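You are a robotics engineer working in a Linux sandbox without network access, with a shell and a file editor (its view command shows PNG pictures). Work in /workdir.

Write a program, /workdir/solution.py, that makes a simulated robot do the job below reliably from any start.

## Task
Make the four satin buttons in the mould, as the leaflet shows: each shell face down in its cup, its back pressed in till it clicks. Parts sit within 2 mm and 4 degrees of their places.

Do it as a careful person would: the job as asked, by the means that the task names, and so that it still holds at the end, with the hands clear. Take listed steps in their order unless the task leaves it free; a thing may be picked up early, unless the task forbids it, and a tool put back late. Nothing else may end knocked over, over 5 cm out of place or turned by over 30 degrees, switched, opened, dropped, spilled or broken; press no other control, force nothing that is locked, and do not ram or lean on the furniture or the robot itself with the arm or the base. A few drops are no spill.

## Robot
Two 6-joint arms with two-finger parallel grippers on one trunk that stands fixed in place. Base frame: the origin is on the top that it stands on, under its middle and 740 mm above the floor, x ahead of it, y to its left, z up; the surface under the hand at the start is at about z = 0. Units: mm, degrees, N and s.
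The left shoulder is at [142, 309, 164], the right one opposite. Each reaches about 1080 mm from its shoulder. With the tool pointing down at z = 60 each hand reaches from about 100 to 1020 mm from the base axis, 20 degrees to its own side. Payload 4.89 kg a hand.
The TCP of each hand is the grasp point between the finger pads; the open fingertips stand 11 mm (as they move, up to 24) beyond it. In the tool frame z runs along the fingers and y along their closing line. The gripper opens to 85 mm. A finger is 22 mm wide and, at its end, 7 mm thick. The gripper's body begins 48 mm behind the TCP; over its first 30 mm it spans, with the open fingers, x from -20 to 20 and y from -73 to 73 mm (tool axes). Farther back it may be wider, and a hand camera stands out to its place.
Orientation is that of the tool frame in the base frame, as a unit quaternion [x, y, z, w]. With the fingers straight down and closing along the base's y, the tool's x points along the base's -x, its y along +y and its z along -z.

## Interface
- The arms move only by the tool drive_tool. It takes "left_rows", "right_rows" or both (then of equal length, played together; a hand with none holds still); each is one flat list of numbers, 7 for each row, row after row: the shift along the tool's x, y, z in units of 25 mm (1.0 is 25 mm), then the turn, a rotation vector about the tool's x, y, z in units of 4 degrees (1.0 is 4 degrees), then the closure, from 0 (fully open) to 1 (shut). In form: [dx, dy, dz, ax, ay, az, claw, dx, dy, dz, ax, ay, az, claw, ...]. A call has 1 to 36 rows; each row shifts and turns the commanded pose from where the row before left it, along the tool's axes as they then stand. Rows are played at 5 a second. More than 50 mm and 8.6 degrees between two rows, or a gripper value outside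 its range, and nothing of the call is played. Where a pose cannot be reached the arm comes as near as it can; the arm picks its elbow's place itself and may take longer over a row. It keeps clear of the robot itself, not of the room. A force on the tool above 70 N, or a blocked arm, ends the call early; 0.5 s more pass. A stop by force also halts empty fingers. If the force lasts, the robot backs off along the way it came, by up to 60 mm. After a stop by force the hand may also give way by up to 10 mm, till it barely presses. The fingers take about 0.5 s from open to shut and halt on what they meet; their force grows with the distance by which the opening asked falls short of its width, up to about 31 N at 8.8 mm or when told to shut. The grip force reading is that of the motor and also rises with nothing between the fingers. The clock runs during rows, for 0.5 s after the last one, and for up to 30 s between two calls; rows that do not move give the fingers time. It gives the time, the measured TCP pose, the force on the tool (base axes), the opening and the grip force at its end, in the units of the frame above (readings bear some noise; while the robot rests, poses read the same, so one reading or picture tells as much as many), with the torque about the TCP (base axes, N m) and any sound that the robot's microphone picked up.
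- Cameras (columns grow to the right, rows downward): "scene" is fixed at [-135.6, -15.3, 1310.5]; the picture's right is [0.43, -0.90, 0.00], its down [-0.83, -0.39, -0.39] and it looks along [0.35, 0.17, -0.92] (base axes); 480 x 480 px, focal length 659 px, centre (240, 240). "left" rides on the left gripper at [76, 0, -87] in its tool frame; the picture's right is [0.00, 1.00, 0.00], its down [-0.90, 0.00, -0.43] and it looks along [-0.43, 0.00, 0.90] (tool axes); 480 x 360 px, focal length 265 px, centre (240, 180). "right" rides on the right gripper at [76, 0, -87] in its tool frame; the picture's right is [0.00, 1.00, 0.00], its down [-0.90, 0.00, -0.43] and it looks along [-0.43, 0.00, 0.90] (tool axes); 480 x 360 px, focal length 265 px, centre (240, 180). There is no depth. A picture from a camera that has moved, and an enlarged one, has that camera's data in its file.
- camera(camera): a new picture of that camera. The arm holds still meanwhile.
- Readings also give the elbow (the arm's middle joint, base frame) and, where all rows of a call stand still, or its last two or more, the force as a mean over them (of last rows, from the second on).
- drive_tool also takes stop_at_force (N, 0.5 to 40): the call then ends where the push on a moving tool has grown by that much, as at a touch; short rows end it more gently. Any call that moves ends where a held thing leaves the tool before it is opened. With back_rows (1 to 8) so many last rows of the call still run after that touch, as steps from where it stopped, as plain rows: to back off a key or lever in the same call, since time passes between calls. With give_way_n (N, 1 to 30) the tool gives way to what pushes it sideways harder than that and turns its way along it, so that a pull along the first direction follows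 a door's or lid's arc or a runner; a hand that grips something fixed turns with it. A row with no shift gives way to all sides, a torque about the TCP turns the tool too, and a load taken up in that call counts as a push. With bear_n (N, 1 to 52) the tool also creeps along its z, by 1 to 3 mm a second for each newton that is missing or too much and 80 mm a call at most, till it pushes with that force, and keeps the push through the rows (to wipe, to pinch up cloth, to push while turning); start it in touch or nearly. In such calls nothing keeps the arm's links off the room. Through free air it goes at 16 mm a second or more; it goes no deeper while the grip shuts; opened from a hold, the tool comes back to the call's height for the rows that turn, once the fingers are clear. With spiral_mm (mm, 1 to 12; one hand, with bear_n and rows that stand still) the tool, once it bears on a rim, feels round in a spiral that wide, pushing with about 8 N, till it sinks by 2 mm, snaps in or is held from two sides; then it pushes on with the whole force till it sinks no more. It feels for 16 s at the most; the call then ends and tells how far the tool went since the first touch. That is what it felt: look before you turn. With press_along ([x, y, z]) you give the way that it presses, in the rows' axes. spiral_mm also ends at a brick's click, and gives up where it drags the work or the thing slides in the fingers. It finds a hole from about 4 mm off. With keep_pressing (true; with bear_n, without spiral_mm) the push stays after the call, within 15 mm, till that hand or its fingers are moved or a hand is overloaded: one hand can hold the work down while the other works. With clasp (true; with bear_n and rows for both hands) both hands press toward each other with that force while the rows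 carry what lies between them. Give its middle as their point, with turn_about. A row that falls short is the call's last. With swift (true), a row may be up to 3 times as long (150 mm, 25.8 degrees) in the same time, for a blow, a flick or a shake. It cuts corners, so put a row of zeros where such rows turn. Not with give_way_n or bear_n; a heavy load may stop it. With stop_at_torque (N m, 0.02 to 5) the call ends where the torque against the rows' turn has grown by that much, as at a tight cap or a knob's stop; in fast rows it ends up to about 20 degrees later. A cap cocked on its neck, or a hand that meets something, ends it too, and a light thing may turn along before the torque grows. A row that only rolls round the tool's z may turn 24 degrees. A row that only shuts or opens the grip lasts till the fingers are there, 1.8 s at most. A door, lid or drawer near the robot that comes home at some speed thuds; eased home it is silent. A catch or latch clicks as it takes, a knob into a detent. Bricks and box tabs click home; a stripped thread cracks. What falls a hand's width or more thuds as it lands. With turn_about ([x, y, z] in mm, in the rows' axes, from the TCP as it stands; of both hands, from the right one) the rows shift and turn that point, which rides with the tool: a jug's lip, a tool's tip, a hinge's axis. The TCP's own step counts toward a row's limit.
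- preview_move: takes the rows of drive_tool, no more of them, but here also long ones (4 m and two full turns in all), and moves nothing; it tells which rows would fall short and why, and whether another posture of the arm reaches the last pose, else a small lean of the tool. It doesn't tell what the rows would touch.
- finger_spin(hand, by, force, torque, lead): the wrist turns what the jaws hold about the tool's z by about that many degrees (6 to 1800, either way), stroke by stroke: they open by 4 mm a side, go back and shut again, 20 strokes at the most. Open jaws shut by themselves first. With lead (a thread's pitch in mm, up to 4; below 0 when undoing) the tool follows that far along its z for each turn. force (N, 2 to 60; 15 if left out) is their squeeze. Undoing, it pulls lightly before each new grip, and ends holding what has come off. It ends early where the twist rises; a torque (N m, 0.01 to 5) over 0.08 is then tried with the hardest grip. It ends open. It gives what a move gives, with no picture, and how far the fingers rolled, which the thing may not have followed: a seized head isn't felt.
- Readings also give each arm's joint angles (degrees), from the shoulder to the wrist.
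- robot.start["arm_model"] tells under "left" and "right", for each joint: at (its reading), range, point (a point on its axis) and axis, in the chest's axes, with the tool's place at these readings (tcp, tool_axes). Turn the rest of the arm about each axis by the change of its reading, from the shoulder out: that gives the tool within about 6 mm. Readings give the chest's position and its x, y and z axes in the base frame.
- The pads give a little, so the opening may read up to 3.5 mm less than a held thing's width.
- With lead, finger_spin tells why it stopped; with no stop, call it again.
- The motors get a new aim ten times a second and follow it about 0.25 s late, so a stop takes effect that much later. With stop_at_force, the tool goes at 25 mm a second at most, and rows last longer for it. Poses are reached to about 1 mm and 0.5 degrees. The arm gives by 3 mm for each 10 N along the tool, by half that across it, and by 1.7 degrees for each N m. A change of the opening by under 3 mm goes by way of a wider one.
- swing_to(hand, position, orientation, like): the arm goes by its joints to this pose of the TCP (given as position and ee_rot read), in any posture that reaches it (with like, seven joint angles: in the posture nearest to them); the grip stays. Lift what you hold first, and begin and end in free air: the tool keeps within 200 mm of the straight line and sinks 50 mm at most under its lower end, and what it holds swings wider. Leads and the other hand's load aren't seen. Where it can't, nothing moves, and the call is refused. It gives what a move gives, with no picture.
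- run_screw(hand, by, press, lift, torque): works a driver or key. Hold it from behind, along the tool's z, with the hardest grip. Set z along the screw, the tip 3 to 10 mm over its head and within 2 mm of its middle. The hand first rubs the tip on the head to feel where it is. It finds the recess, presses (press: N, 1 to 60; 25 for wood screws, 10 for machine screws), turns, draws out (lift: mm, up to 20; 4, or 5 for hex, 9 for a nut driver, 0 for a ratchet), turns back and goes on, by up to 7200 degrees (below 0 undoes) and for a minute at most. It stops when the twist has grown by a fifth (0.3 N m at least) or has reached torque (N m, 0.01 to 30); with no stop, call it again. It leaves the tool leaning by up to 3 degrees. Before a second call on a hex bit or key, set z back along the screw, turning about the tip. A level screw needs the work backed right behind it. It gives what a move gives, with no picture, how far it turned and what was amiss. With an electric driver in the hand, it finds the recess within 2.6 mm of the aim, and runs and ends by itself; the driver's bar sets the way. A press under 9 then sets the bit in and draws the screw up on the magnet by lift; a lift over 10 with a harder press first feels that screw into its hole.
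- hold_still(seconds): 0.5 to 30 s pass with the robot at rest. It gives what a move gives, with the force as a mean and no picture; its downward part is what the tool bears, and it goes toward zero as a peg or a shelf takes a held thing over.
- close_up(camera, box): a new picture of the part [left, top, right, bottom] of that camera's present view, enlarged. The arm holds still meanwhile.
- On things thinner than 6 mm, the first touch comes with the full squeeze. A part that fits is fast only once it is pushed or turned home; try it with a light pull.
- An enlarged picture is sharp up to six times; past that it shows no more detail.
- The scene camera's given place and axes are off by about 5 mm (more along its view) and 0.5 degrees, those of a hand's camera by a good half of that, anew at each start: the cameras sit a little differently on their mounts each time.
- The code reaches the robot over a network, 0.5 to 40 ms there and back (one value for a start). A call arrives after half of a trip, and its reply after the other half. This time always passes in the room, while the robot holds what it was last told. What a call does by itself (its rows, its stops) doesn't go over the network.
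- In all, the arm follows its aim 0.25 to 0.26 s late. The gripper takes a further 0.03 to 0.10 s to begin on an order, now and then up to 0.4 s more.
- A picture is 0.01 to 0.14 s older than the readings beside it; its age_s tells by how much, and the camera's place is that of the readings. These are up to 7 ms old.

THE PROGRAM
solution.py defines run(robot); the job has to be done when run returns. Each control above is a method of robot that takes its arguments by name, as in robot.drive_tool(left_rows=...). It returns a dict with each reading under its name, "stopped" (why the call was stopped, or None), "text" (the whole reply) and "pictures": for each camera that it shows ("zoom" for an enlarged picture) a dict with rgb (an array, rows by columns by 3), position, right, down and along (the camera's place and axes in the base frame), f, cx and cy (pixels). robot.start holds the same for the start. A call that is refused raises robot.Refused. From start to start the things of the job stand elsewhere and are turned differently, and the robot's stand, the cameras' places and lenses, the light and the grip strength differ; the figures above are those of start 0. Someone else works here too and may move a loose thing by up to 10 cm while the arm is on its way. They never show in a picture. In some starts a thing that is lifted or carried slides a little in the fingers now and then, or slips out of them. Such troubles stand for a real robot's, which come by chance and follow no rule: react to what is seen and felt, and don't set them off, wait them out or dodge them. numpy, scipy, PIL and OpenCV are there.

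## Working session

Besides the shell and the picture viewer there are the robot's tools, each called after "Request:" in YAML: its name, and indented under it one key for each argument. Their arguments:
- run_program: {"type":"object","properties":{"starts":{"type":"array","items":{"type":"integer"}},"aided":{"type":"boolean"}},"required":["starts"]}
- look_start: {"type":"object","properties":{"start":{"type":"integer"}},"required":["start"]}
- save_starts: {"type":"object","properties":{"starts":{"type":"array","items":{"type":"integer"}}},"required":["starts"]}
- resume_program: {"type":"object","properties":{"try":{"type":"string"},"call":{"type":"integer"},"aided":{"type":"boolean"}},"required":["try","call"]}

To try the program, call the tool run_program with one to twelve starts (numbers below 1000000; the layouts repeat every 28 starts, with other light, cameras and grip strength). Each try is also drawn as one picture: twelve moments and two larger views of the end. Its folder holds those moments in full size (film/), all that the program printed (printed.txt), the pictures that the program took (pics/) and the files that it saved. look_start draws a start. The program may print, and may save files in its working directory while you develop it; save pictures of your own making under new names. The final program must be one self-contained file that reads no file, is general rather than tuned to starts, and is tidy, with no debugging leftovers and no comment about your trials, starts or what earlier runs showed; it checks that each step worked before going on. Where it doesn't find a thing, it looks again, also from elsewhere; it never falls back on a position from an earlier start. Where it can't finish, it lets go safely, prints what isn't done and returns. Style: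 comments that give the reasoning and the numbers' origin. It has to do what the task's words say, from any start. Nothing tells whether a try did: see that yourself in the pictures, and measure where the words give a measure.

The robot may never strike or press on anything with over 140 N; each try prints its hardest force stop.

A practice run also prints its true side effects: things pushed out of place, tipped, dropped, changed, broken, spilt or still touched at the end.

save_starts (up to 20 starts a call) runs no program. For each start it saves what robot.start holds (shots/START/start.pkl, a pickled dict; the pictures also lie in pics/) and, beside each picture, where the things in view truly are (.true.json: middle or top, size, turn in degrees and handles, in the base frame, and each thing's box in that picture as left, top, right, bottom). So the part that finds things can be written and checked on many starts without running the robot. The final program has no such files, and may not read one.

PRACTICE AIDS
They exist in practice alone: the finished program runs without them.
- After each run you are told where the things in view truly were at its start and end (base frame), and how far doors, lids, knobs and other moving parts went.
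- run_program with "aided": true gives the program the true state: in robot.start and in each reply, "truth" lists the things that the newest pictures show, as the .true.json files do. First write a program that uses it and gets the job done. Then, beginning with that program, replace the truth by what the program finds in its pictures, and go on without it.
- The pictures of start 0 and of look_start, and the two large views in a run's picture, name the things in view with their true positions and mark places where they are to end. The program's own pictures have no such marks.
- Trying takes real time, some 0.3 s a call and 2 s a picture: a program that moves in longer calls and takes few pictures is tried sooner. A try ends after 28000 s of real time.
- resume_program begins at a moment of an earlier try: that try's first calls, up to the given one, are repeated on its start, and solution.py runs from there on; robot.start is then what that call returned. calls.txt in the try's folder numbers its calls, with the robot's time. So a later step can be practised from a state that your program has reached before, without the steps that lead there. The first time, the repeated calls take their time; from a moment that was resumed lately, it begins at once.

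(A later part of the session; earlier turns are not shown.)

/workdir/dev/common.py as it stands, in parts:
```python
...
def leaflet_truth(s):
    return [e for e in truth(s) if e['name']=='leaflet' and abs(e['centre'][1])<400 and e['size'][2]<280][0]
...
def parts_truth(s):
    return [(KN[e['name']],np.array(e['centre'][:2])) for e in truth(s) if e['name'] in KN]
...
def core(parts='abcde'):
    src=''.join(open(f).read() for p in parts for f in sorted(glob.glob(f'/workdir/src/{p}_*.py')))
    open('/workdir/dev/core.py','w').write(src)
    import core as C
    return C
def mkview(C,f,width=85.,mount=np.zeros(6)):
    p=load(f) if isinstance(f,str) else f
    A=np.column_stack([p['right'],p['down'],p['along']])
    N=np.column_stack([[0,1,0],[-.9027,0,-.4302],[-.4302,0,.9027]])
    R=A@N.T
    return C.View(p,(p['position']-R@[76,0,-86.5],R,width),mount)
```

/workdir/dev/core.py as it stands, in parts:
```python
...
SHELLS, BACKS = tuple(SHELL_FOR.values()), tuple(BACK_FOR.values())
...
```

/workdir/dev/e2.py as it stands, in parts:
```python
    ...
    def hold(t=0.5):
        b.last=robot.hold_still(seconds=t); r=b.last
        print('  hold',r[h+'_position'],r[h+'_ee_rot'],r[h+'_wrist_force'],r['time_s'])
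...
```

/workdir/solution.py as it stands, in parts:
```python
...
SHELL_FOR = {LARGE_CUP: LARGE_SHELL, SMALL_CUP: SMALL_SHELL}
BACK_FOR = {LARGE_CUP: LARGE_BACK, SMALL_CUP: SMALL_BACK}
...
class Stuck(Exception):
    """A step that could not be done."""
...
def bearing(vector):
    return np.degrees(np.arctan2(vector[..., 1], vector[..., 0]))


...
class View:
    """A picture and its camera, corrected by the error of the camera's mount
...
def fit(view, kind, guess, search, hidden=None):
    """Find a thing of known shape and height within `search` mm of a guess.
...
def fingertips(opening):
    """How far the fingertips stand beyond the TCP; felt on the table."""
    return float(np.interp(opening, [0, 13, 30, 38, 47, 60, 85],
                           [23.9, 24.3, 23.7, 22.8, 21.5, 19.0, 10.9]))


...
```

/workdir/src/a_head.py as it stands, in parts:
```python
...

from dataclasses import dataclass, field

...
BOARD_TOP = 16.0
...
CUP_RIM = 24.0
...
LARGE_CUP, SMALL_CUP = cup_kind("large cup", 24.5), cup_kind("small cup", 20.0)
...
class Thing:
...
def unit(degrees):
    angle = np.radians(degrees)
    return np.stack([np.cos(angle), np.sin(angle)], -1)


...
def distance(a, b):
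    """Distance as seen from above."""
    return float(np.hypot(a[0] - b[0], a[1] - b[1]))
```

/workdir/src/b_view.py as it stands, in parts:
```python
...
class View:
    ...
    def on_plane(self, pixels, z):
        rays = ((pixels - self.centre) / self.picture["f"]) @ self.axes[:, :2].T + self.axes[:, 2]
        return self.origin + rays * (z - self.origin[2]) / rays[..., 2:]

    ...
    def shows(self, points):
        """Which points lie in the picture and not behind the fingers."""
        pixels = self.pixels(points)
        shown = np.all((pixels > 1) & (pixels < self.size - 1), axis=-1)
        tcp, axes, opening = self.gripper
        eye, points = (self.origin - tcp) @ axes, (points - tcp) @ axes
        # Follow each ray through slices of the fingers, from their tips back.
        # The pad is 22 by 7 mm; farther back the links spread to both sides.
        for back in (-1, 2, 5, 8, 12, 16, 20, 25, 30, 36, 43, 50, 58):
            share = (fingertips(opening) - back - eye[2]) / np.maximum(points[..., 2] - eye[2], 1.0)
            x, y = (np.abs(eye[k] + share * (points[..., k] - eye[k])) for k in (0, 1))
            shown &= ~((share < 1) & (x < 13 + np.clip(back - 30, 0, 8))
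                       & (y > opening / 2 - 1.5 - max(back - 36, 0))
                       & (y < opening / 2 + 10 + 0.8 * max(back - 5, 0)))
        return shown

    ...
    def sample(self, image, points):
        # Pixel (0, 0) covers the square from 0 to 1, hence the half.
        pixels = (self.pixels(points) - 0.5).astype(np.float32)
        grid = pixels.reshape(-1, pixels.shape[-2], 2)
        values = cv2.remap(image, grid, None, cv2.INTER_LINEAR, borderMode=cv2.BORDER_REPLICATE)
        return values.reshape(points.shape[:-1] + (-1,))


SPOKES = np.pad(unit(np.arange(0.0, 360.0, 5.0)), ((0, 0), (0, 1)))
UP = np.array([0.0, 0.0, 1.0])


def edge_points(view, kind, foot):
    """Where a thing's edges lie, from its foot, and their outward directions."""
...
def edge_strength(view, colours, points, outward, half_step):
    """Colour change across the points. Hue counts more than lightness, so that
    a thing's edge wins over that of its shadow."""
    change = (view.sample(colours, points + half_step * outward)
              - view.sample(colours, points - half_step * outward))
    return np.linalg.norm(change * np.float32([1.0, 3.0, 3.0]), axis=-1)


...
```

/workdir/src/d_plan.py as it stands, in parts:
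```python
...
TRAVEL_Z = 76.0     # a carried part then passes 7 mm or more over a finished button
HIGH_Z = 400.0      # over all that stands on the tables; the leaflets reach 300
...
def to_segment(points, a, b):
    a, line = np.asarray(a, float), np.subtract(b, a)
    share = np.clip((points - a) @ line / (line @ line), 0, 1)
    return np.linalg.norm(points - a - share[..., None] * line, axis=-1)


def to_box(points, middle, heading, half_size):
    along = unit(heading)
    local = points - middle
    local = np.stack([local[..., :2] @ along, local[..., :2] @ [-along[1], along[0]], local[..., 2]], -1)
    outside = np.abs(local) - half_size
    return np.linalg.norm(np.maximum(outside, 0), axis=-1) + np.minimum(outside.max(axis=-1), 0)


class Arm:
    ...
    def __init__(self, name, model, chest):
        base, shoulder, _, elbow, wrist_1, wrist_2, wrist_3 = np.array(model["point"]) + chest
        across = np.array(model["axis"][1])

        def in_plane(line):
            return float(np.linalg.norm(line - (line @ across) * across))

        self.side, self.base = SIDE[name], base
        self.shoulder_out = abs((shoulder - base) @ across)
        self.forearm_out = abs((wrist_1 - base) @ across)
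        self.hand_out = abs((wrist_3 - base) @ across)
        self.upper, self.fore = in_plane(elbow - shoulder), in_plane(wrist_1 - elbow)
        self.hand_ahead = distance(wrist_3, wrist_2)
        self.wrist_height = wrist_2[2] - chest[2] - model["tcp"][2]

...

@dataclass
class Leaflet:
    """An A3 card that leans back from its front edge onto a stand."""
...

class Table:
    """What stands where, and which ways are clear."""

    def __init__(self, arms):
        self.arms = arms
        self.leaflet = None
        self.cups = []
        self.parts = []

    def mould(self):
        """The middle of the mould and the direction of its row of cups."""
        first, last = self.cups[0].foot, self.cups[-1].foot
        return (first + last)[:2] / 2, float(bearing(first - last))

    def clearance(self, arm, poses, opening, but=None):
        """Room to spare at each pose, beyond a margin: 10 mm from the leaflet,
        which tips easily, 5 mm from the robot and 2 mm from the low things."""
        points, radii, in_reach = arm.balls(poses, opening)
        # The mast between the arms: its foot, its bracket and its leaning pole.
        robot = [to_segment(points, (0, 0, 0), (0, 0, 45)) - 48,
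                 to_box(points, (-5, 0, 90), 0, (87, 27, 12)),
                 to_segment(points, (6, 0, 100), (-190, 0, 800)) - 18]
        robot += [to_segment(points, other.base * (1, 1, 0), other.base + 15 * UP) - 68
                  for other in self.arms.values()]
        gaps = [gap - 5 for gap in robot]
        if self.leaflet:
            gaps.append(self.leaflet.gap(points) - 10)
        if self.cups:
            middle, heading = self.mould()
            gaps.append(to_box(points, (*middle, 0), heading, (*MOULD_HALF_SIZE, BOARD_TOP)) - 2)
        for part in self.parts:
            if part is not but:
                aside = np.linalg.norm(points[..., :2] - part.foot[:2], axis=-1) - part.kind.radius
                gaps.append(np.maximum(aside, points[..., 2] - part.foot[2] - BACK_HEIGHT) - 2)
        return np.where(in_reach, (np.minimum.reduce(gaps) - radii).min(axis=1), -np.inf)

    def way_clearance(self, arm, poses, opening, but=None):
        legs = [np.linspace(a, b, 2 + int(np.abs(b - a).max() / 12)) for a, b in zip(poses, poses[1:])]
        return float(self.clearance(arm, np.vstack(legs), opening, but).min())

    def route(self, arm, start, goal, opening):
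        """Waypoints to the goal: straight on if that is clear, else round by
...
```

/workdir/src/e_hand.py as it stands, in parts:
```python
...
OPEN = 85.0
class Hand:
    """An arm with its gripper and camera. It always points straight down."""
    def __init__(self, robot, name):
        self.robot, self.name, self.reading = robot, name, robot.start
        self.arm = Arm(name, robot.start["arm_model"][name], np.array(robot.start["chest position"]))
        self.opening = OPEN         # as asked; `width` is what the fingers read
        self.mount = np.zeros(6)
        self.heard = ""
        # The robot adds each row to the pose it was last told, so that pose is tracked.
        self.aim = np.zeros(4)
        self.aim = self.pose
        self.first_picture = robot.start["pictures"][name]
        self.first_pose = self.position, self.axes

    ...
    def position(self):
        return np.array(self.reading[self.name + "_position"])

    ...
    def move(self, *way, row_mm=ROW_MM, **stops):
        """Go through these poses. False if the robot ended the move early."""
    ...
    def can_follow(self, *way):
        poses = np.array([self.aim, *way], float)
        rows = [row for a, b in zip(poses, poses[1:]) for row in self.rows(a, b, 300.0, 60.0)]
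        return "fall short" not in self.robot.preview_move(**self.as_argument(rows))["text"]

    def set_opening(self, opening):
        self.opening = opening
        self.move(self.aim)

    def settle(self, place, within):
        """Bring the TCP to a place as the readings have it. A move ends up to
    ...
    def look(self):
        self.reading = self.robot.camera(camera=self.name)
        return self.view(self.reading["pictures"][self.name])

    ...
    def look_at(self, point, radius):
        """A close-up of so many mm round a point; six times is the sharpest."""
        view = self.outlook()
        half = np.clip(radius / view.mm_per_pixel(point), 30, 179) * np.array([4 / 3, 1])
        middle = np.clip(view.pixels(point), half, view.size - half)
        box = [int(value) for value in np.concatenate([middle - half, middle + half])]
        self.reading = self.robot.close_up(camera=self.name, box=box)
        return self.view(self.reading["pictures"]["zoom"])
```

View /workdir/view/s.png

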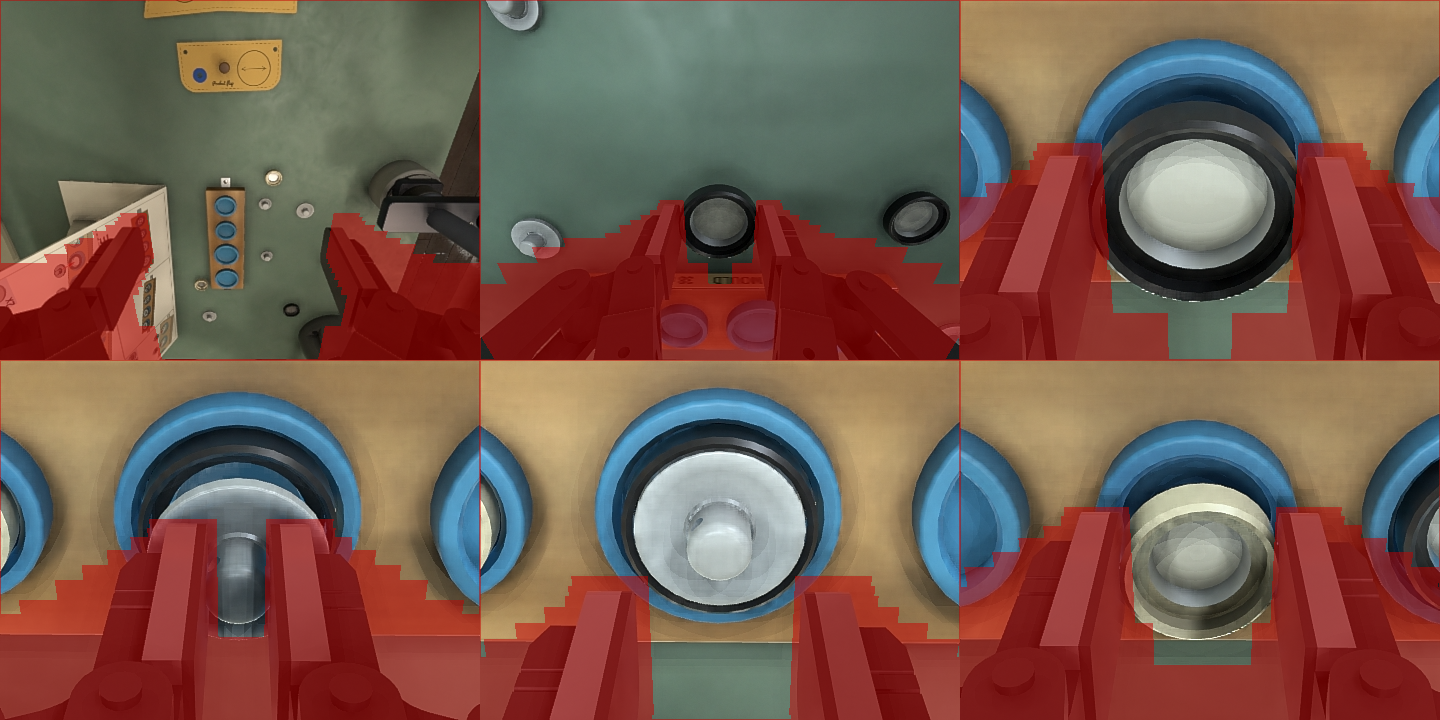

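```bash
cd /workdir; sed -i 's/- max(back - 36, 0))/- max(back - 43, 0))/; s/10 + 0.8 \* max(back - 5, 0)/10 + 0.7 * max(back - 8, 0)/' src/b_view.py
python3 - <<'E'
d=open('/workdir/src/d_plan.py').read()
i=d.index('@dataclass\nclass Leaflet'); j=d.index('class Table:')
d=d[:i]+d[j:]
open('/workdir/src/d_plan.py','w').write(d)
E
cat > src/c_find.py <<'E'
# --- Finding things ----------------------------------------------------------

CELL = 2.0      # about one pixel of a picture from the survey height
# The work area as a grid: from the robot to past the leaflet, between the arms' bases and a little more.
GRID = np.stack(np.meshgrid(np.arange(0, 640, CELL), np.arange(-340, 640, CELL), [0.0]), -1)[:, :, 0]
GREY_FROM_MAT = np.array([0.15, 0.04])  # paper and bare metal are this much redder and bluer than the mat


def grey_of(views):
    """The hue that grey has for this camera in this light. Most of the work area is bare mat."""
    points = GRID[::5, ::5]
    hues = [view.sample(view.colours(1.0), points)[view.shows(points)][:, 1:] for view in views]
    return np.median(np.vstack(hues), axis=0) + GREY_FROM_MAT


def find_cups(views, grey):
    """Four blue discs in a row, the two large ones first; or nothing."""
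    discs = []
    points = GRID + (CUP_RIM - 3) * UP
    for view in views:
        hue = view.sample(view.colours(0.7), points)[..., 1:] - grey
        shown = view.shows(points)
        labels, count = ndimage.label(ndimage.binary_fill_holes(hue[..., 1] - hue[..., 0] > 0.35) | ~shown)
        for label in range(1, count + 1):
            patch = points[labels == label]
            middle, radius = patch.mean(axis=0), CELL * np.sqrt(len(patch) / np.pi)
            is_round = np.linalg.norm(patch - middle, axis=1).max() < radius + 5
            if is_round and 17 < radius < 29 and all(distance(middle, other) > 20 for other, _ in discs):
                discs.append((middle, radius))
    for row in itertools.permutations(discs, 4):
        middles, radii = map(np.array, zip(*row))
        gaps = np.linalg.norm(np.diff(middles, axis=0), axis=1)
        straight = gaps.sum() - distance(middles[0], middles[-1]) < 2
        if straight and np.all((gaps > 45) & (gaps < 80)) and radii[:2].min() > radii[2:].max():
            return [Thing(kind, np.append(middle[:2], BOARD_TOP))
                    for kind, middle in zip((LARGE_CUP, LARGE_CUP, SMALL_CUP, SMALL_CUP), middles)]
    return []


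@dataclass
class Leaflet:
    """An A3 card that leans back from its front edge onto a stand."""
    front: np.ndarray       # middle of the front edge
    heading: float          # direction in which it leans
    HALF_WIDTH, DEPTH, TOP_BACK, HEIGHT = 210.0, 195.0, 135.0, 265.0

    def gap(self, points):
        line = points[..., :2] - self.front
        back, aside = line @ unit(self.heading), np.abs(line @ unit(self.heading + 90)) - self.HALF_WIDTH
        slope = np.arctan2(self.HEIGHT, self.TOP_BACK)
        before = points[..., 2] * np.cos(slope) - back * np.sin(slope)
        around = np.maximum.reduce([before, back - self.DEPTH, points[..., 2] - self.HEIGHT])
        both = (around > 0) & (aside > 0)
        return np.where(both, np.hypot(around, aside), np.maximum(around, aside))

    def hides(self, view, point):
        return self.gap(np.linspace(view.origin, point, 100)).min() < 3

    @classmethod
    def border(cls, places, inset):
        """Points along the card's front and sides, so far inside its edges,
        for each place (x and y of the front edge's middle, heading)."""
        side = cls.HALF_WIDTH - inset
        aside, up = np.array([(a, inset) for a in np.linspace(-side, side, 14)]
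                             + [(a, b) for a in (-side, side) for b in np.linspace(25, 150, 5)]).T
        up = up / np.hypot(cls.TOP_BACK, cls.HEIGHT)
        level = (places[:, None, :2] + aside[:, None] * unit(places[:, None, 2] + 90)
                 + cls.TOP_BACK * up[:, None] * unit(places[:, None, 2]))
        return np.dstack([level, np.broadcast_to(cls.HEIGHT * up, level.shape[:2])])


def find_leaflet(views, grey):
    """The place at which the card's outline has paper inside it and none outside."""
    papers = []
    for view in views:
        pixels = np.stack(np.meshgrid(*map(np.arange, view.size)), -1) + 0.5
        paper = np.linalg.norm(view.colours(1.0)[..., 1:] - grey, axis=-1) < 0.07
        paper = np.where(view.shows(view.on_plane(pixels, 0.0)), paper, np.nan).astype(np.float32)
        papers.append(np.pad(paper[1:-1, 1:-1], 1, constant_values=np.nan))

    def best(middle, spread, step, inset):
        axes = [np.arange(m - s, m + s + 0.01, d) for m, s, d in zip(middle, spread, step)]
        places = np.stack(np.meshgrid(*axes), -1).reshape(-1, 3)
        inside, outside = Leaflet.border(places, inset), Leaflet.border(places, -inset)
        contrast = np.array([(view.sample(paper, inside) - view.sample(paper, outside))[..., 0]
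                             for view, paper in zip(views, papers)])
        score = (np.nansum(contrast, axis=0) / np.maximum(np.isfinite(contrast).sum(axis=0), 1)).mean(axis=1)
        return places[score.argmax()], score.max()

    place, score = best((460, 120, 0), (160, 400, 36), (10, 20, 4), 12.0)
    place, _ = best(place, (14, 24, 4), (2, 3, 1), 4.0)
    return (Leaflet(place[:2], place[2]) if score > 0.4 else None), score


def round_spots(view):
    """Places where something of a part's size may lie, the likeliest first."""
    points = GRID + 5 * UP
    colours = view.sample(view.colours(0.7), points)
    spokes = unit(np.arange(0, 360, 15))
    score = 0.0
    for radius in (12.0, 14.5, 17.0, 19.5):
        edges = []
        for spoke in spokes:
            inner, outer = (np.roll(colours, np.round(-spoke[::-1] * r / CELL).astype(int), (0, 1))
                            for r in (radius - 2.5, radius + 2.5))
            change = np.linalg.norm((outer - inner) * HUE_WEIGHTS, axis=-1)
            edges.append(np.minimum(change, 0.3) / 0.3)
        score = np.maximum(score, np.mean(edges, axis=0))
    score = ndimage.gaussian_filter(score, 0.7)
    peaks = (score == ndimage.maximum_filter(score, 15)) & (score > 0.5)
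    spots = points[peaks][np.argsort(-score[peaks])]
    return [(spot * (1, 1, 0),s) for spot,s in zip(spots,np.sort(-score[peaks])) if view.shows(spot + 22 * SPOKES).mean() > 0.9]


E
python3 - <<'E'
a=open('/workdir/src/a_head.py').read()
a=a.replace("from dataclasses import dataclass, field","import itertools\nfrom dataclasses import dataclass, field")
open('/workdir/src/a_head.py','w').write(a)
b=open('/workdir/src/b_view.py').read()
b=b.replace('''    """Colour change across the points. Hue counts more than lightness, so that
    a thing's edge wins over that of its shadow."""
''','''    """Colour change across the points."""
''').replace("np.float32([1.0, 3.0, 3.0])","HUE_WEIGHTS").replace('''UP = np.array([0.0, 0.0, 1.0])
''','''UP = np.array([0.0, 0.0, 1.0])
# Hue counts more than lightness, so that a thing's edge wins over that of its shadow.
HUE_WEIGHTS = np.float32([1.0, 3.0, 3.0])
''')
open('/workdir/src/b_view.py','w').write(b)
E
cat > dev/t1.py <<'E'
from common import *
import time
C=core('abc')
for s in range(56,68):
    fs=sorted(glob.glob(f'/workdir/runs/011_start{s}/pics/*_right.png'))[1:]
    vs=[mkview(C,f) for f in fs]
    t=time.time(); g=C.grey_of(vs); cups=C.find_cups(vs,g); t1=time.time()
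    lf,sc=C.find_leaflet(vs,g); t2=time.time()
    T=leaflet_truth(s); hd=T['yaw']+90
    d=np.array(T['centre'][:2])-lf.front
    print(s,[tuple(c.foot[:2].round().astype(int).tolist()) for c in cups],'leaf',round(sc,2),round(d@C.unit(hd),1),round(d@C.unit(hd+90),1),lf.heading-hd)
    pt=parts_truth(s); found={}; false=[]
    for v in vs:
        for p,sc in C.round_spots(v):
            if lf.hides(v,p): continue
            k=[i for i,(n,q) in enumerate(pt) if C.distance(p,q)<12]
            if k: found.setdefault(k[0],[]).append(round(-float(sc),2))
            elif min(C.distance(p,c.foot) for c in cups)>20: false.append((int(p[0]),int(p[1]),round(-float(sc),2)))
    print('   ',[found.get(i) for i in range(len(pt))],len(false),false[:30] if s==56 else '',round(t1-t,1),round(t2-t1,1),round(time.time()-t2,1))
E
cd dev; python3 t1.py
```

```text
56 [(312, 210), (312, 147), (312, 90), (312, 36)] leaf 0.84 94.3 -4.1 0.0
    [[1.0], [0.99, 1.0], [0.95, 0.98, 0.97], [0.98, 0.97], [0.97, 0.97, 0.94], [0.95, 0.94], [0.94, 0.92], [1.0, 1.0, 1.0]] 83 [(346, -180, 1.0), (338, 248, 0.95), (288, 248, 0.94), (288, 192, 0.92), (290, 128, 0.9), (334, 194, 0.9), (310, 0, 0.9), (336, 128, 0.9), (292, 22, 0.89), (334, 76, 0.89), (10, 32, 0.89), (334, 22, 0.88), (292, 76, 0.85), (284, 220, 0.8), (12, 82, 0.76), (368, -214, 0.74), (98, 412, 0.73), (240, -214, 0.73), (244, -176, 0.69), (16, -28, 0.68), (296, -212, 0.65), (250, -244, 0.64), (272, -242, 0.63), (356, -240, 0.63), (300, -242, 0.62), (124, 400, 0.6), (64, 332, 0.56), (264, 52, 0.53), (378, 624, 0.97), (452, 616, 0.95)] 0.1 0.3 1.1
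57 [(308, 205), (309, 142), (310, 85), (310, 32)] leaf 0.9 96.0 1.4 0.0
    [[1.0, 1.0, 1.0], [1.0, 1.0], [0.92, 0.96, 0.98], [0.97, 0.98], [0.98], [0.99, 0.97], [0.97], [0.96]] 87  0.1 0.2 1.1
58 [(313, 164), (313, 99), (313, 40), (313, -14)] leaf 0.72 91.3 -3.2 0.0
    [[1.0, 1.0], [1.0], [0.98, 0.97], [0.98, 0.98], [0.97], [0.98, 0.95], [0.94, 0.95], [0.92, 0.96, 0.93]] 93  0.1 0.3 1.1
59 [(306, 154), (306, 91), (306, 35), (306, -18)] leaf 0.77 101.4 -2.4 0.0
    [[1.0, 1.0], [1.0], [0.93, 0.98], [0.95, 0.99], [0.96], [0.99, 0.96], [0.96], [0.85, 0.94, 0.92]] 88  0.1 0.2 1.1
60 [(311, 160), (311, 96), (311, 39), (311, -15)] leaf 0.93 95.0 -1.0 0.0
    [[1.0, 1.0, 1.0], [1.0], [0.98], [0.99], [0.96, 0.94], [0.98, 0.98, 0.97], [0.96], [0.94]] 86  0.1 0.3 1.1
61 [(307, 161), (307, 98), (307, 41), (307, -13)] leaf 0.94 99.9 -3.5 0.0
    [[1.0, 1.0], [1.0], [0.95, 0.98], [0.95, 0.97, 0.97], [0.96, 0.94], [0.98, 0.97], [0.95], [0.91, 0.95, 0.95]] 85  0.1 0.3 1.1
62 [(309, 157), (309, 93), (309, 35), (310, -19)] leaf 0.87 94.8 3.1 0.0
    [[1.0, 1.0], [1.0, 1.0], [0.96, 0.98, 0.99], [0.99, 0.98], [0.97], [0.98, 0.97, 0.97], [0.96], [0.95]] 93  0.1 0.3 1.1
63 [(307, 205), (307, 141), (307, 83), (307, 29)] leaf 0.74 99.9 3.7 0.0
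    [[1.0, 1.0], [1.0, 1.0, 1.0], [0.95, 0.98, 0.99], [0.98], [0.98, 0.95], [0.98, 0.97], [0.95, 0.93], [0.95]] 77  0.1 0.3 1.1
64 [(301, 260), (301, 194), (301, 137), (301, 82)] leaf 0.71 104.8 -0.2 -1.0
    [[1.0, 1.0], [1.0, 1.0, 1.0], [0.92, 0.96, 0.99], [0.98, 0.98], [0.97, 0.97], [0.98, 0.97], [0.94, 0.98], [0.92, 0.95]] 102  0.1 0.3 1.1
65 [(306, 157), (306, 94), (306, 37), (306, -16)] leaf 0.73 100.1 -1.5 0.0
    [[1.0, 1.0, 1.0], [1.0], [0.97, 0.98], [0.98, 0.98], [0.97, 0.96], [0.97, 0.95], [0.97, 0.96], [0.91, 0.95, 0.93]] 97  0.1 0.2 1.2
66 [(307, 210), (307, 146), (307, 88), (307, 34)] leaf 0.8 99.0 -1.3 0.0
    [[1.0, 1.0, 1.0], [1.0, 1.0], [0.95, 0.98, 0.98], [0.99, 0.97], [0.98], [0.94, 0.94], [0.86, 0.95, 0.91], [0.91, 0.97, 0.99]] 89  0.1 0.3 1.2
67 [(313, 162), (313, 98), (313, 39), (313, -15)] leaf 0.75 93.0 3.5 0.0
    [[1.0, 1.0], [0.99], [0.98, 0.98, 0.96], [1.0], [0.96], [0.97, 0.94], [0.93], [0.94, 0.96]] 88  0.1 0.3 1.1
```

```bash
cd /workdir; python3 - <<'E'
c=open('/workdir/src/c_find.py').read()
c=c[:c.index('def round_spots')]+'''def round_spots(view, grey):
    """Places where a patch of a part's size and hue lies by itself."""
    points = GRID + 5 * UP
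    red, blue = np.moveaxis(view.sample(view.colours(0.7), points)[..., 1:] - grey, -1, 0)
    # Black, metal and ivory pass; the mat, the wood, the cups and yellow card don't.
    plain = ((np.abs(red) < 0.1) & (blue > -0.3) & (blue < 0.15)).astype(np.float32)
    spread = CELL * np.hypot(*np.mgrid[-14:15, -14:15])
    score = 0.0
    for part in SHELLS + BACKS:
        disc, ring = spread < part.radius - 1, np.abs(spread - part.radius - 5) < 2
        score = np.maximum(score, cv2.filter2D(plain, -1, disc / disc.sum() - ring / ring.sum()))
    score = ndimage.gaussian_filter(score, 1.0)
    peaks = (score == ndimage.maximum_filter(score, 13)) & (score > 0.4)
    return [(spot * (1, 1, 0),-s) for spot,s in zip(points[peaks],score[peaks]) if view.shows(spot + 22 * SPOKES).mean() > 0.9]


'''
open('/workdir/src/c_find.py','w').write(c)
E
cd dev; sed -i 's/C.round_spots(v)/C.round_spots(v,g)/; s/false\[:30\] if s==56 else ..,round/false if s<60 else "",round/; s/^    print(s,\[tuple.*$/    pass/' t1.py; python3 t1.py
```

```text
    [[0.95], [0.94, 0.94, 0.77], [0.85, 0.86, 0.88], [0.95, 0.95], [0.92, 0.93, 0.93], [0.92, 0.93], [0.92, 0.92], [0.93, 0.93, 0.81]] 19 [(312, -2, 0.8), (32, 36, 0.51), (0, 50, 0.72), (0, 90, 0.72), (310, 2, 0.67), (40, 6, 0.57), (0, 44, 0.53), (312, 256, 0.63), (84, 616, 0.54), (452, 620, 0.42), (528, 620, 0.48), (378, 622, 0.79), (90, 638, 0.44), (310, 260, 0.69), (88, 488, 0.45), (158, 554, 0.59), (272, 556, 0.56), (276, 584, 0.41), (376, 620, 0.82)] 0.1 0.3 0.1
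    [[0.94, 0.94, 0.93], [0.95, 0.94], [0.86, 0.91, 0.93], [0.93, 0.94], [0.94], [0.94, 0.94], [0.93], [0.93]] 19 [(310, -8, 0.76), (30, 28, 0.49), (0, 42, 0.68), (0, 80, 0.66), (38, -8, 0.57), (310, -4, 0.72), (18, 36, 0.51), (310, 252, 0.68), (128, 538, 0.47), (78, 612, 0.49), (372, 612, 0.77), (446, 612, 0.43), (520, 614, 0.5), (372, 638, 0.58), (310, 254, 0.73), (102, 472, 0.43), (160, 546, 0.58), (276, 552, 0.47), (372, 614, 0.79)] 0.1 0.3 0.1
    [[0.93, 0.94], [0.93], [0.88, 0.9], [0.91, 0.94], [0.95], [0.94, 0.93], [0.93, 0.91], [0.89, 0.93, 0.92]] 25 [(312, -52, 0.74), (28, 36, 0.47), (0, 52, 0.46), (0, 84, 0.57), (412, 370, 0.87), (36, -4, 0.56), (4, 38, 0.48), (312, 204, 0.67), (378, 574, 0.76), (454, 574, 0.45), (76, 594, 0.46), (76, 616, 0.57), (380, 616, 0.59), (452, 630, 0.46), (536, 638, 0.51), (118, 504, 0.52), (250, 504, 0.49), (162, 508, 0.5), (214, 508, 0.44), (198, 510, 0.41), (278, 534, 0.61), (154, 536, 0.49), (274, 560, 0.43), (378, 570, 0.83), (380, 608, 0.58)] 0.1 0.3 0.1
    [[0.95, 0.94], [0.94], [0.92, 0.94], [0.94, 0.93], [0.93], [0.93, 0.93], [0.92], [0.89, 0.92, 0.92, 0.93]] 29 [(306, -56, 0.74), (28, 30, 0.49), (0, 50, 0.51), (0, 82, 0.55), (322, 198, 0.41), (280, 476, 0.47), (32, 0, 0.57), (16, 40, 0.51), (304, 202, 0.74), (254, 494, 0.43), (286, 494, 0.4), (444, 562, 0.47), (370, 564, 0.75), (514, 564, 0.44), (72, 596, 0.66), (372, 602, 0.52), (444, 608, 0.61), (444, 638, 0.56), (520, 638, 0.61), (158, 504, 0.53), (244, 512, 0.44), (156, 532, 0.55), (274, 538, 0.52), (440, 564, 0.47), (370, 566, 0.8), (274, 574, 0.43), (278, 596, 0.6), (372, 604, 0.58), (442, 626, 0.41)] 0.1 0.3 0.1
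    [[0.92, 0.94, 0.94], [0.93], [0.92], [0.94], [0.93, 0.94], [0.93, 0.93, 0.94], [0.91], [0.91]] 16  0.1 0.3 0.1
    [[0.91, 0.92], [0.93], [0.87, 0.93], [0.89, 0.94, 0.93], [0.94, 0.94], [0.94, 0.95], [0.92], [0.91, 0.91, 0.93]] 31  0.1 0.3 0.1
    [[0.94, 0.92], [0.95, 0.93], [0.89, 0.94, 0.94], [0.91, 0.94], [0.94], [0.94, 0.94, 0.95], [0.93], [0.91]] 28  0.1 0.3 0.2
    [[0.93, 0.93], [0.92, 0.93, 0.94], [0.9, 0.92, 0.94], [0.94], [0.94, 0.93], [0.94, 0.93], [0.93, 0.93], [0.92, 0.92]] 19  0.1 0.3 0.1
    [[0.93, 0.92, 0.93], [0.93, 0.92, 0.92], [0.86, 0.93, 0.93], [0.94, 0.94], [0.93, 0.92], [0.92, 0.94], [0.92, 0.94], [0.82, 0.9, 0.93]] 16  0.1 0.3 0.2
    [[0.93, 0.92, 0.94], [0.93], [0.94, 0.94], [0.85, 0.9], [0.94, 0.94], [0.94, 0.95], [0.92, 0.92], [0.89, 0.92, 0.92, 0.92]] 31  0.1 0.3 0.2
    [[0.91, 0.93, 0.92], [0.93, 0.93], [0.86, 0.92, 0.94], [0.94, 0.94], [0.93], [0.92, 0.93], [0.86, 0.93, 0.92], [0.87, 0.91, 0.92]] 17  0.1 0.3 0.1
    [[0.92, 0.92], [0.95], [0.93, 0.95, 0.94], [0.93], [0.93], [0.94, 0.93], [0.93], [0.88, 0.87]] 24  0.1 0.3 0.1
```

```bash
cd /workdir; python3 - <<'E'
c=open('/workdir/src/c_find.py').read()
c=c.replace('''    return (Leaflet(place[:2], place[2]) if score > 0.4 else None), score''','''    return Leaflet(place[:2], place[2]) if score > 0.4 else None''')
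c=c.replace('''def round_spots(view, grey):
    """Places where a patch of a part's size and hue lies by itself."""''','''def round_spots(view, grey, least):
    """Places where a patch of a part's size and hue lies by itself, the best
    first. A part in plain view scores about 0.9."""''')
c=c[:c.index('    peaks = (score ==')]+'''    peaks = (score == ndimage.maximum_filter(score, 13)) & (score > least)
    spots = GRID[peaks][np.argsort(-score[peaks])]
    return [spot for spot in spots if view.shows(spot + 22 * SPOKES).mean() > 0.9]


def identify(view, guess, search):
    """The part that lies near a guess, or None."""
    # Largest first: the rings inside a part can pass for a smaller one.
    for kind in sorted(SHELLS + BACKS, key=lambda kind: -kind.radius):
        foot, share = fit(view, kind, guess, search)
        if share > 0.75:
            return Thing(kind, foot)
    return None


def calibrate(views, cups):
    """The error of a camera's mount, and the cups' places, that agree with all
    views. Views from opposite sides and two heights tell the two apart."""
    mount, feet = np.zeros(6), np.array([cup.foot for cup in cups])
    usual = np.array([3.0, 3.0, 3.0, 0.3, 0.3, 0.3])    # the mount's error as the manual gives it
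    rim = (CUP_RIM - BOARD_TOP) * UP
    for search in (10.0, 3.0):
        sightings = []
        for view in views:
            view = View(view.picture, view.gripper, mount)
            for index, cup in enumerate(cups):
                foot, share = fit(view, cup.kind, feet[index], search)
                if share > 0.6 and view.shows(foot + cup.kind.radius * SPOKES).mean() > 0.7:
                    sightings.append((view, index, view.pixels(foot + rim)))
        if len(sightings) < 10:
            return None

        def misses(unknown):
            places = unknown[6:].reshape(-1, 2)
            seen = [View(view.picture, view.gripper, unknown[:6]).on_plane(pixel, CUP_RIM)[:2] - places[index]
                    for view, index, pixel in sightings]
            return np.concatenate(seen + [0.1 * unknown[:6] / usual])

        result = optimize.least_squares(misses, np.append(mount, feet[:, :2]), loss="soft_l1", f_scale=0.3)
        mount, feet[:, :2] = result.x[:6], result.x[6:].reshape(-1, 2)
    scatter = np.sqrt(np.mean(result.fun[:-6] ** 2))
    dbg("calibrated", len(sightings), round(scatter, 2), mount.round(2), feet[:, :2].round(1).tolist())
    return (mount, feet) if scatter < 0.5 else None


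'''
open('/workdir/src/c_find.py','w').write(c)
d=open('/workdir/src/d_plan.py').read()
i=d.index('        # The mast between'); j=d.index('        if self.leaflet:')
d=d[:i]+'''        # The mast between the arms: its foot, its bracket and its leaning pole. These
        # shapes are generous: preview_move objects only from 35 mm inside them.
        mast = np.minimum.reduce([to_segment(points, (0, 0, 0), (0, 0, 45)) - 48,
                                  to_box(points, (-5, 0, 90), 0, (87, 27, 12)),
                                  to_segment(points, (6, 0, 100), (-190, 0, 800)) - 18])
        gaps = [radii + 0.3 * (mast - radii + 30)]
        gaps += [to_segment(points, other.base * (1, 1, 0), other.base + 15 * UP) - 88
                 for other in self.arms.values()]
'''+d[j:]
d=d.replace('''beyond a margin: 10 mm from the leaflet,
        which tips easily, 5 mm from the robot and 2 mm from the low things."""''','''beyond a margin: 10 mm from the leaflet,
        which tips easily, 20 mm from the arms' bases and 2 mm from the low things."""''')
d=d.replace("        self.shoulder_out = abs((shoulder - base) @ across)\n","")
open('/workdir/src/d_plan.py','w').write(d)
e=open('/workdir/src/e_hand.py').read()
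e=e.replace('''        self.mount = np.zeros(6)
''','''        self.mount, self.calibrated = np.zeros(6), False
        self.grey = None
''')
open('/workdir/src/e_hand.py','w').write(e)
E
cat > src/f_job.py <<'E'
# --- The job -----------------------------------------------------------------

MIDDLE = np.array([290.0, 100.0])       # of the work area
SURVEY_Z = 340.0                        # the camera then takes in 350 mm of the table's width
PARKING = {"left": 150.0, "right": -10.0}   # bearings from their bases that leave the other arm all the room it needs


class Job:
    def __init__(self, robot):
        self.hands = [Hand(robot, name) for name in ("right", "left")]
        self.table = Table({hand.name: hand.arm for hand in self.hands})
        self.hand = None
        self.held = None

    # Moving about. One hand works at a time, while the other is parked.

    def swing(self, hand, place, yaw):
        """Go round the arm's base to a place, over everything."""
        base = hand.arm.base[:2]
        ends = [(np.linalg.norm(at - base), bearing(at - base), turn)
                for at, turn in ((hand.aim[:2], hand.aim[3]), (place, yaw))]
        way = [(*base + reach * unit(angle), HIGH_Z, turn) for reach, angle, turn in np.linspace(*ends, 9)]
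        if not hand.move(*way):
            raise Stuck(f"the {hand.name} arm was stopped on its way")

    def park(self, hand):
        self.swing(hand, hand.arm.base[:2] + 480 * unit(PARKING[hand.name]), PARKING[hand.name])

    def use(self, hand):
        if hand is not self.hand:
            if self.hand:
                self.go(*MIDDLE, HIGH_Z, self.hand.arm.heading(MIDDLE))
                self.park(self.hand)
            self.swing(hand, MIDDLE, hand.arm.heading(MIDDLE))
            self.hand = hand
        if self.table.cups and not hand.calibrated:
            self.calibrate()

    def way_to(self, goal):
        hand = self.hand
        way = self.table.route(hand.arm, hand.aim, np.array(goal, float), hand.opening)
        return way if way and hand.can_follow(*way) else None

    def go(self, *goal):
        way = self.way_to(goal)
        if not way:
            raise Stuck(f"no clear way to {np.round(goal)}")
        if not self.hand.move(*way):
            dbg("STOPPED", self.hand.reading["stopped"], self.hand.pose.round(1), self.hand.width)
            raise Stuck(f"the arm was stopped on its way to {np.round(goal)}")

    def rise(self):
        self.hand.move((*self.hand.aim[:2], max(self.hand.aim[2], TRAVEL_Z), self.hand.aim[3]), row_mm=15.0)

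    def stances(self, hands, foot, z, opening, but=None):
        """Hands and yaws for working at a place, the roomiest first."""
        options = []
        for hand in hands:
            for yaw in hand.arm.heading(foot) + np.arange(-150, 151, 15):
                poses = np.array([(*foot[:2], height, yaw) for height in (z, TRAVEL_Z)])
                room = self.table.way_clearance(hand.arm, poses, opening, but)
                # More than 12 mm to spare isn't worth a turn, nor a little more a change of hands.
                effort = abs(yaw - hand.aim[3]) / 100 if hand is self.hand else 8.0
                if room > 0:
                    options.append((effort - min(room, 12.0), hand, yaw, room))
        return [option[1:] for option in sorted(options, key=lambda option: option[0])]

    # Looking.

    def survey_poses(self):
        """The hand looks along the table; of each picture only the part in front of the fingers counts."""
        side = self.hand.arm.side
        return [(MIDDLE[0], MIDDLE[1] + side * y, SURVEY_Z, -90 * side) for y in (234, -6, -246)]

    def survey(self):
        hand, table, views = self.hand, self.table, []
        for pose in self.survey_poses():
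            self.go(*pose)
            views.append(hand.look())
        hand.grey = grey_of(views)
        table.cups, table.leaflet = find_cups(views, hand.grey), find_leaflet(views, hand.grey)
        dbg("leaflet", table.leaflet)
        if not table.cups or not table.leaflet:
            raise Stuck("the mould or the leaflet was not found")

    def calibrate(self):
        hand, views = self.hand, []
        middle, heading = self.table.mould()
        ahead = hand.arm.heading(middle)
        across = ahead + (heading - ahead) % 180 - 90
        for yaw in (across, across - 180 * np.sign(across - ahead)):
            for z in (200.0, TRAVEL_Z):
                # With the fingers just past the row, the camera has all four cups.
                self.go(*middle + 25 * unit(yaw), z, yaw)
                views.append(hand.look())
        found = calibrate(views, self.table.cups)
        if not found:
            raise Stuck("the cups could not be measured")
        hand.mount, hand.calibrated, hand.grey = found[0], True, grey_of(views)
        for cup, foot in zip(self.table.cups, found[1]):
            cup.foot = foot

    def missing(self):
        """The kinds of part that are neither in the mould nor known to lie somewhere."""
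        wanted = [kinds[cup.kind] for cup in self.table.cups for kinds in (SHELL_FOR, BACK_FOR)
                  if kinds[cup.kind] not in cup.holds]
        for part in self.table.parts:
            if part.kind in wanted:
                wanted.remove(part.kind)
        return wanted

    def search(self, poses):
        hand, table = self.hand, self.table
        for pose in poses:
            if not self.missing():
                break
            self.go(*pose)
            view = hand.look()
            for spot in round_spots(view, hand.grey, 0.6):
                known = any(distance(spot, thing.foot) < 15 for thing in table.parts + table.cups)
                if self.missing() and not known and not table.leaflet.hides(view, spot):
                    part = identify(hand.look_at(spot + 5 * UP, 35), spot, 6.0)
                    dbg("spot", spot[:2], part and (part.kind.name, part.foot.round(1)))
                    if part and part.kind in self.missing():
                        table.parts.append(part)

    # Handling.

    def pick(self, part):
        kind = part.kind
        opening = kind.width + 14
        grip_z = part.foot[2] + kind.tip_height + fingertips(kind.width)
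        for hand, yaw, room in self.stances(self.hands, part.foot, grip_z, opening, part):
            self.use(hand)
            hand.opening = opening
            if self.way_to((*part.foot[:2], TRAVEL_Z, yaw)):
                break
        else:
            raise Stuck(f"a {kind.name} is out of reach")
        dbg("pick", kind.name, part.foot.round(1), hand.name, round(yaw), "room", round(room))
        self.go(*part.foot[:2], TRAVEL_Z, yaw)
        for z in (grip_z + 17, None):
            seen = identify(hand.look_at(part.foot + 5 * UP, 35), part.foot, 6.0)
            dbg(" seen", seen and (seen.kind.name, seen.foot.round(1)), truth(hand, part.foot))
            if not seen or seen.kind is not kind:
                self.table.parts.remove(part)
                self.rise()
                return False
            part.foot = seen.foot
            if z:
                hand.move((*part.foot[:2], z, yaw), row_mm=10.0)
        hand.settle(np.append(part.foot[:2], grip_z + 17), 0.8)
        if not hand.move(hand.aim - (0, 0, hand.position[2] - grip_z, 0), row_mm=5.0, stop_at_force=4.0):
            dbg("STOPPED in descent", hand.reading["stopped"], hand.pose)
        hand.settle(np.append(part.foot[:2], grip_z), 1.0)
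        hand.set_opening(0.0)
        self.table.parts.remove(part)
        self.hold = (np.append(hand.position[:2], 0) - hand.position) @ hand.axes
        self.measure_hold(kind)
        self.held = kind
        self.rise()
        dbg(" lifted", hand.width, hand.reading["stopped"])
        return True

    def measure_hold(self, kind):
        hand = self.hand
        guess = hand.position + hand.axes @ self.hold
        foot, share = fit(hand.look_at(guess + 7 * UP, 30), kind, guess, 4.0)
        self.hold = (foot - hand.position) @ hand.axes
        dbg(" hold", self.hold.round(2), round(share, 2), "w", hand.width, "foot", foot.round(1), truth(hand, foot))

    def place(self, cup):
        hand, kind = self.hand, self.held
        seat_z = kind.seat + self.hold[2]
        for _, yaw, room in self.stances([hand], cup.foot, seat_z, kind.width + 8):
            if self.way_to((*cup.foot[:2], TRAVEL_Z, yaw)):
                break
        else:
            raise Stuck("a cup is out of reach")
        self.go(*cup.foot[:2], TRAVEL_Z, yaw)
        self.measure_hold(kind)
        hand.move((*cup.foot[:2], seat_z + 12, yaw), row_mm=8.0)
        self.measure_hold(kind)
        hand.settle(np.append(cup.foot[:2], kind.seat + 11) - hand.axes @ self.hold, 0.5)
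        hand.heard = ""
        hand.move(hand.aim - (0, 0, 15, 0), row_mm=2.0, stop_at_force=4.0)
        foot = hand.position + hand.axes @ self.hold
        dbg(" down", (foot - (*cup.foot[:2], kind.seat)).round(1), hand.heard, hand.push, (hand.reading["stopped"] or "")[:60])
        self.measure_hold(kind)
        hand.set_opening(kind.width + 8)
        self.held = None
        self.rise()
        guess = np.append(cup.foot[:2], kind.seat)
        foot, share = fit(hand.look_at(guess + 7 * UP, 35), kind, guess, 4.0)
        dbg(" placed", (foot - guess).round(2), round(share, 2), truth(hand, foot))
        cup.holds.append(kind)

    def work(self):
        right, left = self.hands
        for hand in self.hands:
            hand.move((*hand.aim[:2], HIGH_Z, hand.aim[3]))
        self.park(left)
        self.use(right)
        self.survey()
        self.calibrate()
        self.search(self.survey_poses())
        for kinds in (SHELL_FOR, BACK_FOR):
            for cup in self.table.cups:
                kind = kinds[cup.kind]
                for _ in range(4):
                    if kind in self.missing():
                        self.hand.opening = OPEN
                        self.search(self.survey_poses())
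                    parts = [part for part in self.table.parts if part.kind is kind]
                    if not parts:
                        raise Stuck(f"no {kind.name} was found")
                    try:
                        if self.pick(parts[0]):
                            self.place(cup)
                            break
                    except Stuck as trouble:
                        dbg("TROUBLE", trouble, truth(self.hand, self.hand.position, 200))
                        self.hand.set_opening(OPEN)
                        self.hand.look()
                        dbg(truth(self.hand, self.hand.position, 200))
        self.go(*MIDDLE, 250.0, self.hand.arm.heading(MIDDLE))
        self.hand.look()


def run(robot):
    job = Job(robot)
    try:
        job.work()
    except Stuck as trouble:
        print("Not done:", trouble)
E
cat > dev/debug.py <<'E'


def dbg(*a):
    with open("log.txt", "a") as f:
        print(*a, file=f)


def truth(hand, foot, within=25):
    return [(t["name"][:5] + t["name"][-6:], t["centre"], t.get("tilt")) for t in hand.reading.get("truth") or []
            if "centre" in t and "button" in t["name"] and distance(t["centre"], foot) < within]
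E
cat > dev/build.sh <<'E'
cd /workdir; cat src/[a-f]_*.py dev/debug.py > solution.py; python3 -c "import solution"
E
sh dev/build.sh
```

```text
(no output)
```

Request:
run_program:
  starts: [68]
  aided: true

```text
start 68: the program crashed; ended at 12 s after 7 calls; force stops 0; side effects: none; picture: runs/012_start68/film.png
truly, at the start (base frame, mm): large satin button shell middle [225.0, 202.0, 6.0], turned -180.0 degrees; large satin button shell middle [168.0, 119.0, 6.0], turned 126.0 degrees; small satin button shell middle [329.0, 389.0, 6.0], turned 101.0 degrees; small satin button shell middle [386.0, 67.0, 6.0], turned -170.0 degrees; large button back middle [277.0, -90.0, 7.0], turned 109.0 degrees; large button back middle [75.0, 207.0, 7.0], turned -5.0 degrees; small button back middle [225.0, 117.0, 7.0], turned -159.0 degrees; small button back middle [316.0, -149.0, 7.0], turned 85.0 degrees; leaflet middle [535.0, 88.0, 133.0], turned -89.0 degrees; black ostrich plume middle [448.0, 622.0, 6.0], turned -178.0 degrees; white ostrich plume middle [378.0, 622.0, 6.0], turned 177.0 degrees; black ostrich plume middle [526.0, 622.0, 6.0], turned 179.0 degrees; gold cuff button middle [595.0, 585.0, 6.0], turned 90.0 degrees; leaflet middle [691.0, 880.0, 149.0], turned -90.0 degrees
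truly, at the end (base frame, mm): large satin button shell middle [225.0, 202.0, 6.0], turned -180.0 degrees; large satin button shell middle [168.0, 119.0, 6.0], turned 126.0 degrees; small satin button shell middle [329.0, 389.0, 6.0], turned 101.0 degrees; small satin button shell middle [386.0, 67.0, 6.0], turned -170.0 degrees; large button back middle [277.0, -90.0, 7.0], turned 109.0 degrees; large button back middle [75.0, 207.0, 7.0], turned -5.0 degrees; small button back middle [225.0, 117.0, 7.0], turned -159.0 degrees; small button back middle [316.0, -149.0, 7.0], turned 85.0 degrees; flap template middle [300.0, -245.0, 11.0], turned -178.0 degrees; leaflet middle [535.0, 88.0, 133.0], turned -89.0 degrees
Traceback (most recent call last):
  File "solution.py", line 869, in run
    job.work()
    ~~~~~~~~^^
  File "solution.py", line 840, in work
    self.survey()
    ~~~~~~~~~~~^^
  File "solution.py", line 715, in survey
    views.append(hand.look())
                 ~~~~~~~~~^^
  File "solution.py", line 616, in look
    return self.view(self.reading["pictures"][self.name])
           ~~~~~~~~~^^^^^^^^^^^^^^^^^^^^^^^^^^^^^^^^^^^^^
  File "solution.py", line 612, in view
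    return View(picture, (self.position, self.axes, self.width), self.mount)
                          ^^^^^^^^^^^^^
  File "solution.py", line 544, in position
    return np.array(self.reading[self.name + "_position"])
                    ~~~~~~~~~~~~^^^^^^^^^^^^^^^^^^^^^^^^^
KeyError: 'right_position'
```

```bash
cd /workdir; python3 - <<'E'
e=open('/workdir/src/e_hand.py').read()
e=e.replace('''        self.reading = self.robot.camera(camera=self.name)
        return self.view(self.reading["pictures"][self.name])''','''        return self.view(self.robot.camera(camera=self.name)["pictures"][self.name])''')
e=e.replace('''        self.reading = self.robot.close_up(camera=self.name, box=box)
        return self.view(self.reading["pictures"]["zoom"])''','''        return self.view(self.robot.close_up(camera=self.name, box=box)["pictures"]["zoom"])''')
open('/workdir/src/e_hand.py','w').write(e)
E
cat > dev/debug.py <<'E'


LAST = {}


def dbg(*a):
    with open("log.txt", "a") as f:
        print(f"[{LAST.get('n', 0)}]", *a, file=f)


def truth(hand, foot, within=25):
    return [(t["name"][:5] + t["name"][-6:], t["centre"], t.get("tilt")) for t in LAST.get("truth") or []
            if "centre" in t and "button" in t["name"] and distance(t["centre"], foot) < within]


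class Spy:
    def __init__(self, robot):
        self.robot, self.start, self.Refused = robot, robot.start, robot.Refused

    def __getattr__(self, name):
        def call(**k):
            reply = getattr(self.robot, name)(**k)
            LAST["n"] = LAST.get("n", 0) + 1
            if reply.get("pictures"):
                LAST["truth"] = reply.get("truth")
            with open("moves.txt", "a") as f:
                side = "left" if "left_rows" in k else "right"
                extra = [l[:160] for l in reply["text"].splitlines() if not l.startswith(("left", "right", "chest", "time_s"))]
                print(LAST["n"], name, len(k.get(side + "_rows", [])) // 7, *[reply.get(side + q) for q in ("_position", "_wrist_force", "_grip_width", "_grasp_force")], reply.get("time_s"), extra, file=f)
            return reply
        return call


plain_run = run


def run(robot):
    plain_run(Spy(robot))
E
sh dev/build.sh
```

```text
(no output)
```

Request:
run_program:
  starts: [68]
  aided: true

```text
start 68: the program ran to its end; ended at 27 s after 25 calls; force stops 0; side effects: none; picture: runs/013_start68/film.png
truly, at the start (base frame, mm): large satin button shell middle [225.0, 202.0, 6.0], turned -180.0 degrees; large satin button shell middle [168.0, 119.0, 6.0], turned 126.0 degrees; small satin button shell middle [329.0, 389.0, 6.0], turned 101.0 degrees; small satin button shell middle [386.0, 67.0, 6.0], turned -170.0 degrees; large button back middle [277.0, -90.0, 7.0], turned 109.0 degrees; large button back middle [75.0, 207.0, 7.0], turned -5.0 degrees; small button back middle [225.0, 117.0, 7.0], turned -159.0 degrees; small button back middle [316.0, -149.0, 7.0], turned 85.0 degrees; leaflet middle [535.0, 88.0, 133.0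], turned -89.0 degrees; black ostrich plume middle [448.0, 622.0, 6.0], turned -178.0 degrees; white ostrich plume middle [378.0, 622.0, 6.0], turned 177.0 degrees; black ostrich plume middle [526.0, 622.0, 6.0], turned 179.0 degrees; gold cuff button middle [595.0, 585.0, 6.0], turned 90.0 degrees; leaflet middle [691.0, 880.0, 149.0], turned -90.0 degrees
truly, at the end (base frame, mm): large satin button shell middle [225.0, 202.0, 6.0], turned -180.0 degrees; large satin button shell middle [168.0, 119.0, 6.0], turned 126.0 degrees; small satin button shell middle [329.0, 389.0, 6.0], turned 101.0 degrees; small satin button shell middle [386.0, 67.0, 6.0], turned -170.0 degrees; large button back middle [277.0, -90.0, 7.0], turned 109.0 degrees; large button back middle [75.0, 207.0, 7.0], turned -5.0 degrees; small button back middle [225.0, 117.0, 7.0], turned -159.0 degrees; leaflet middle [535.0, 88.0, 133.0], turned -89.0 degrees
Not done: the cups could not be measured
```

```bash
cd /workdir; cat runs/013_start68/log.txt | cut -c1-200
```

```text
[13] leaflet Leaflet(front=array([436.,  80.]), heading=np.float64(1.0))
[25] calibrated 16 0.59 [ 1.83  2.37  2.71  0.08 -0.42  0.31] [[310.2, 157.2], [310.0, 94.0], [309.5, 36.9], [309.3, -16.3]]
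```

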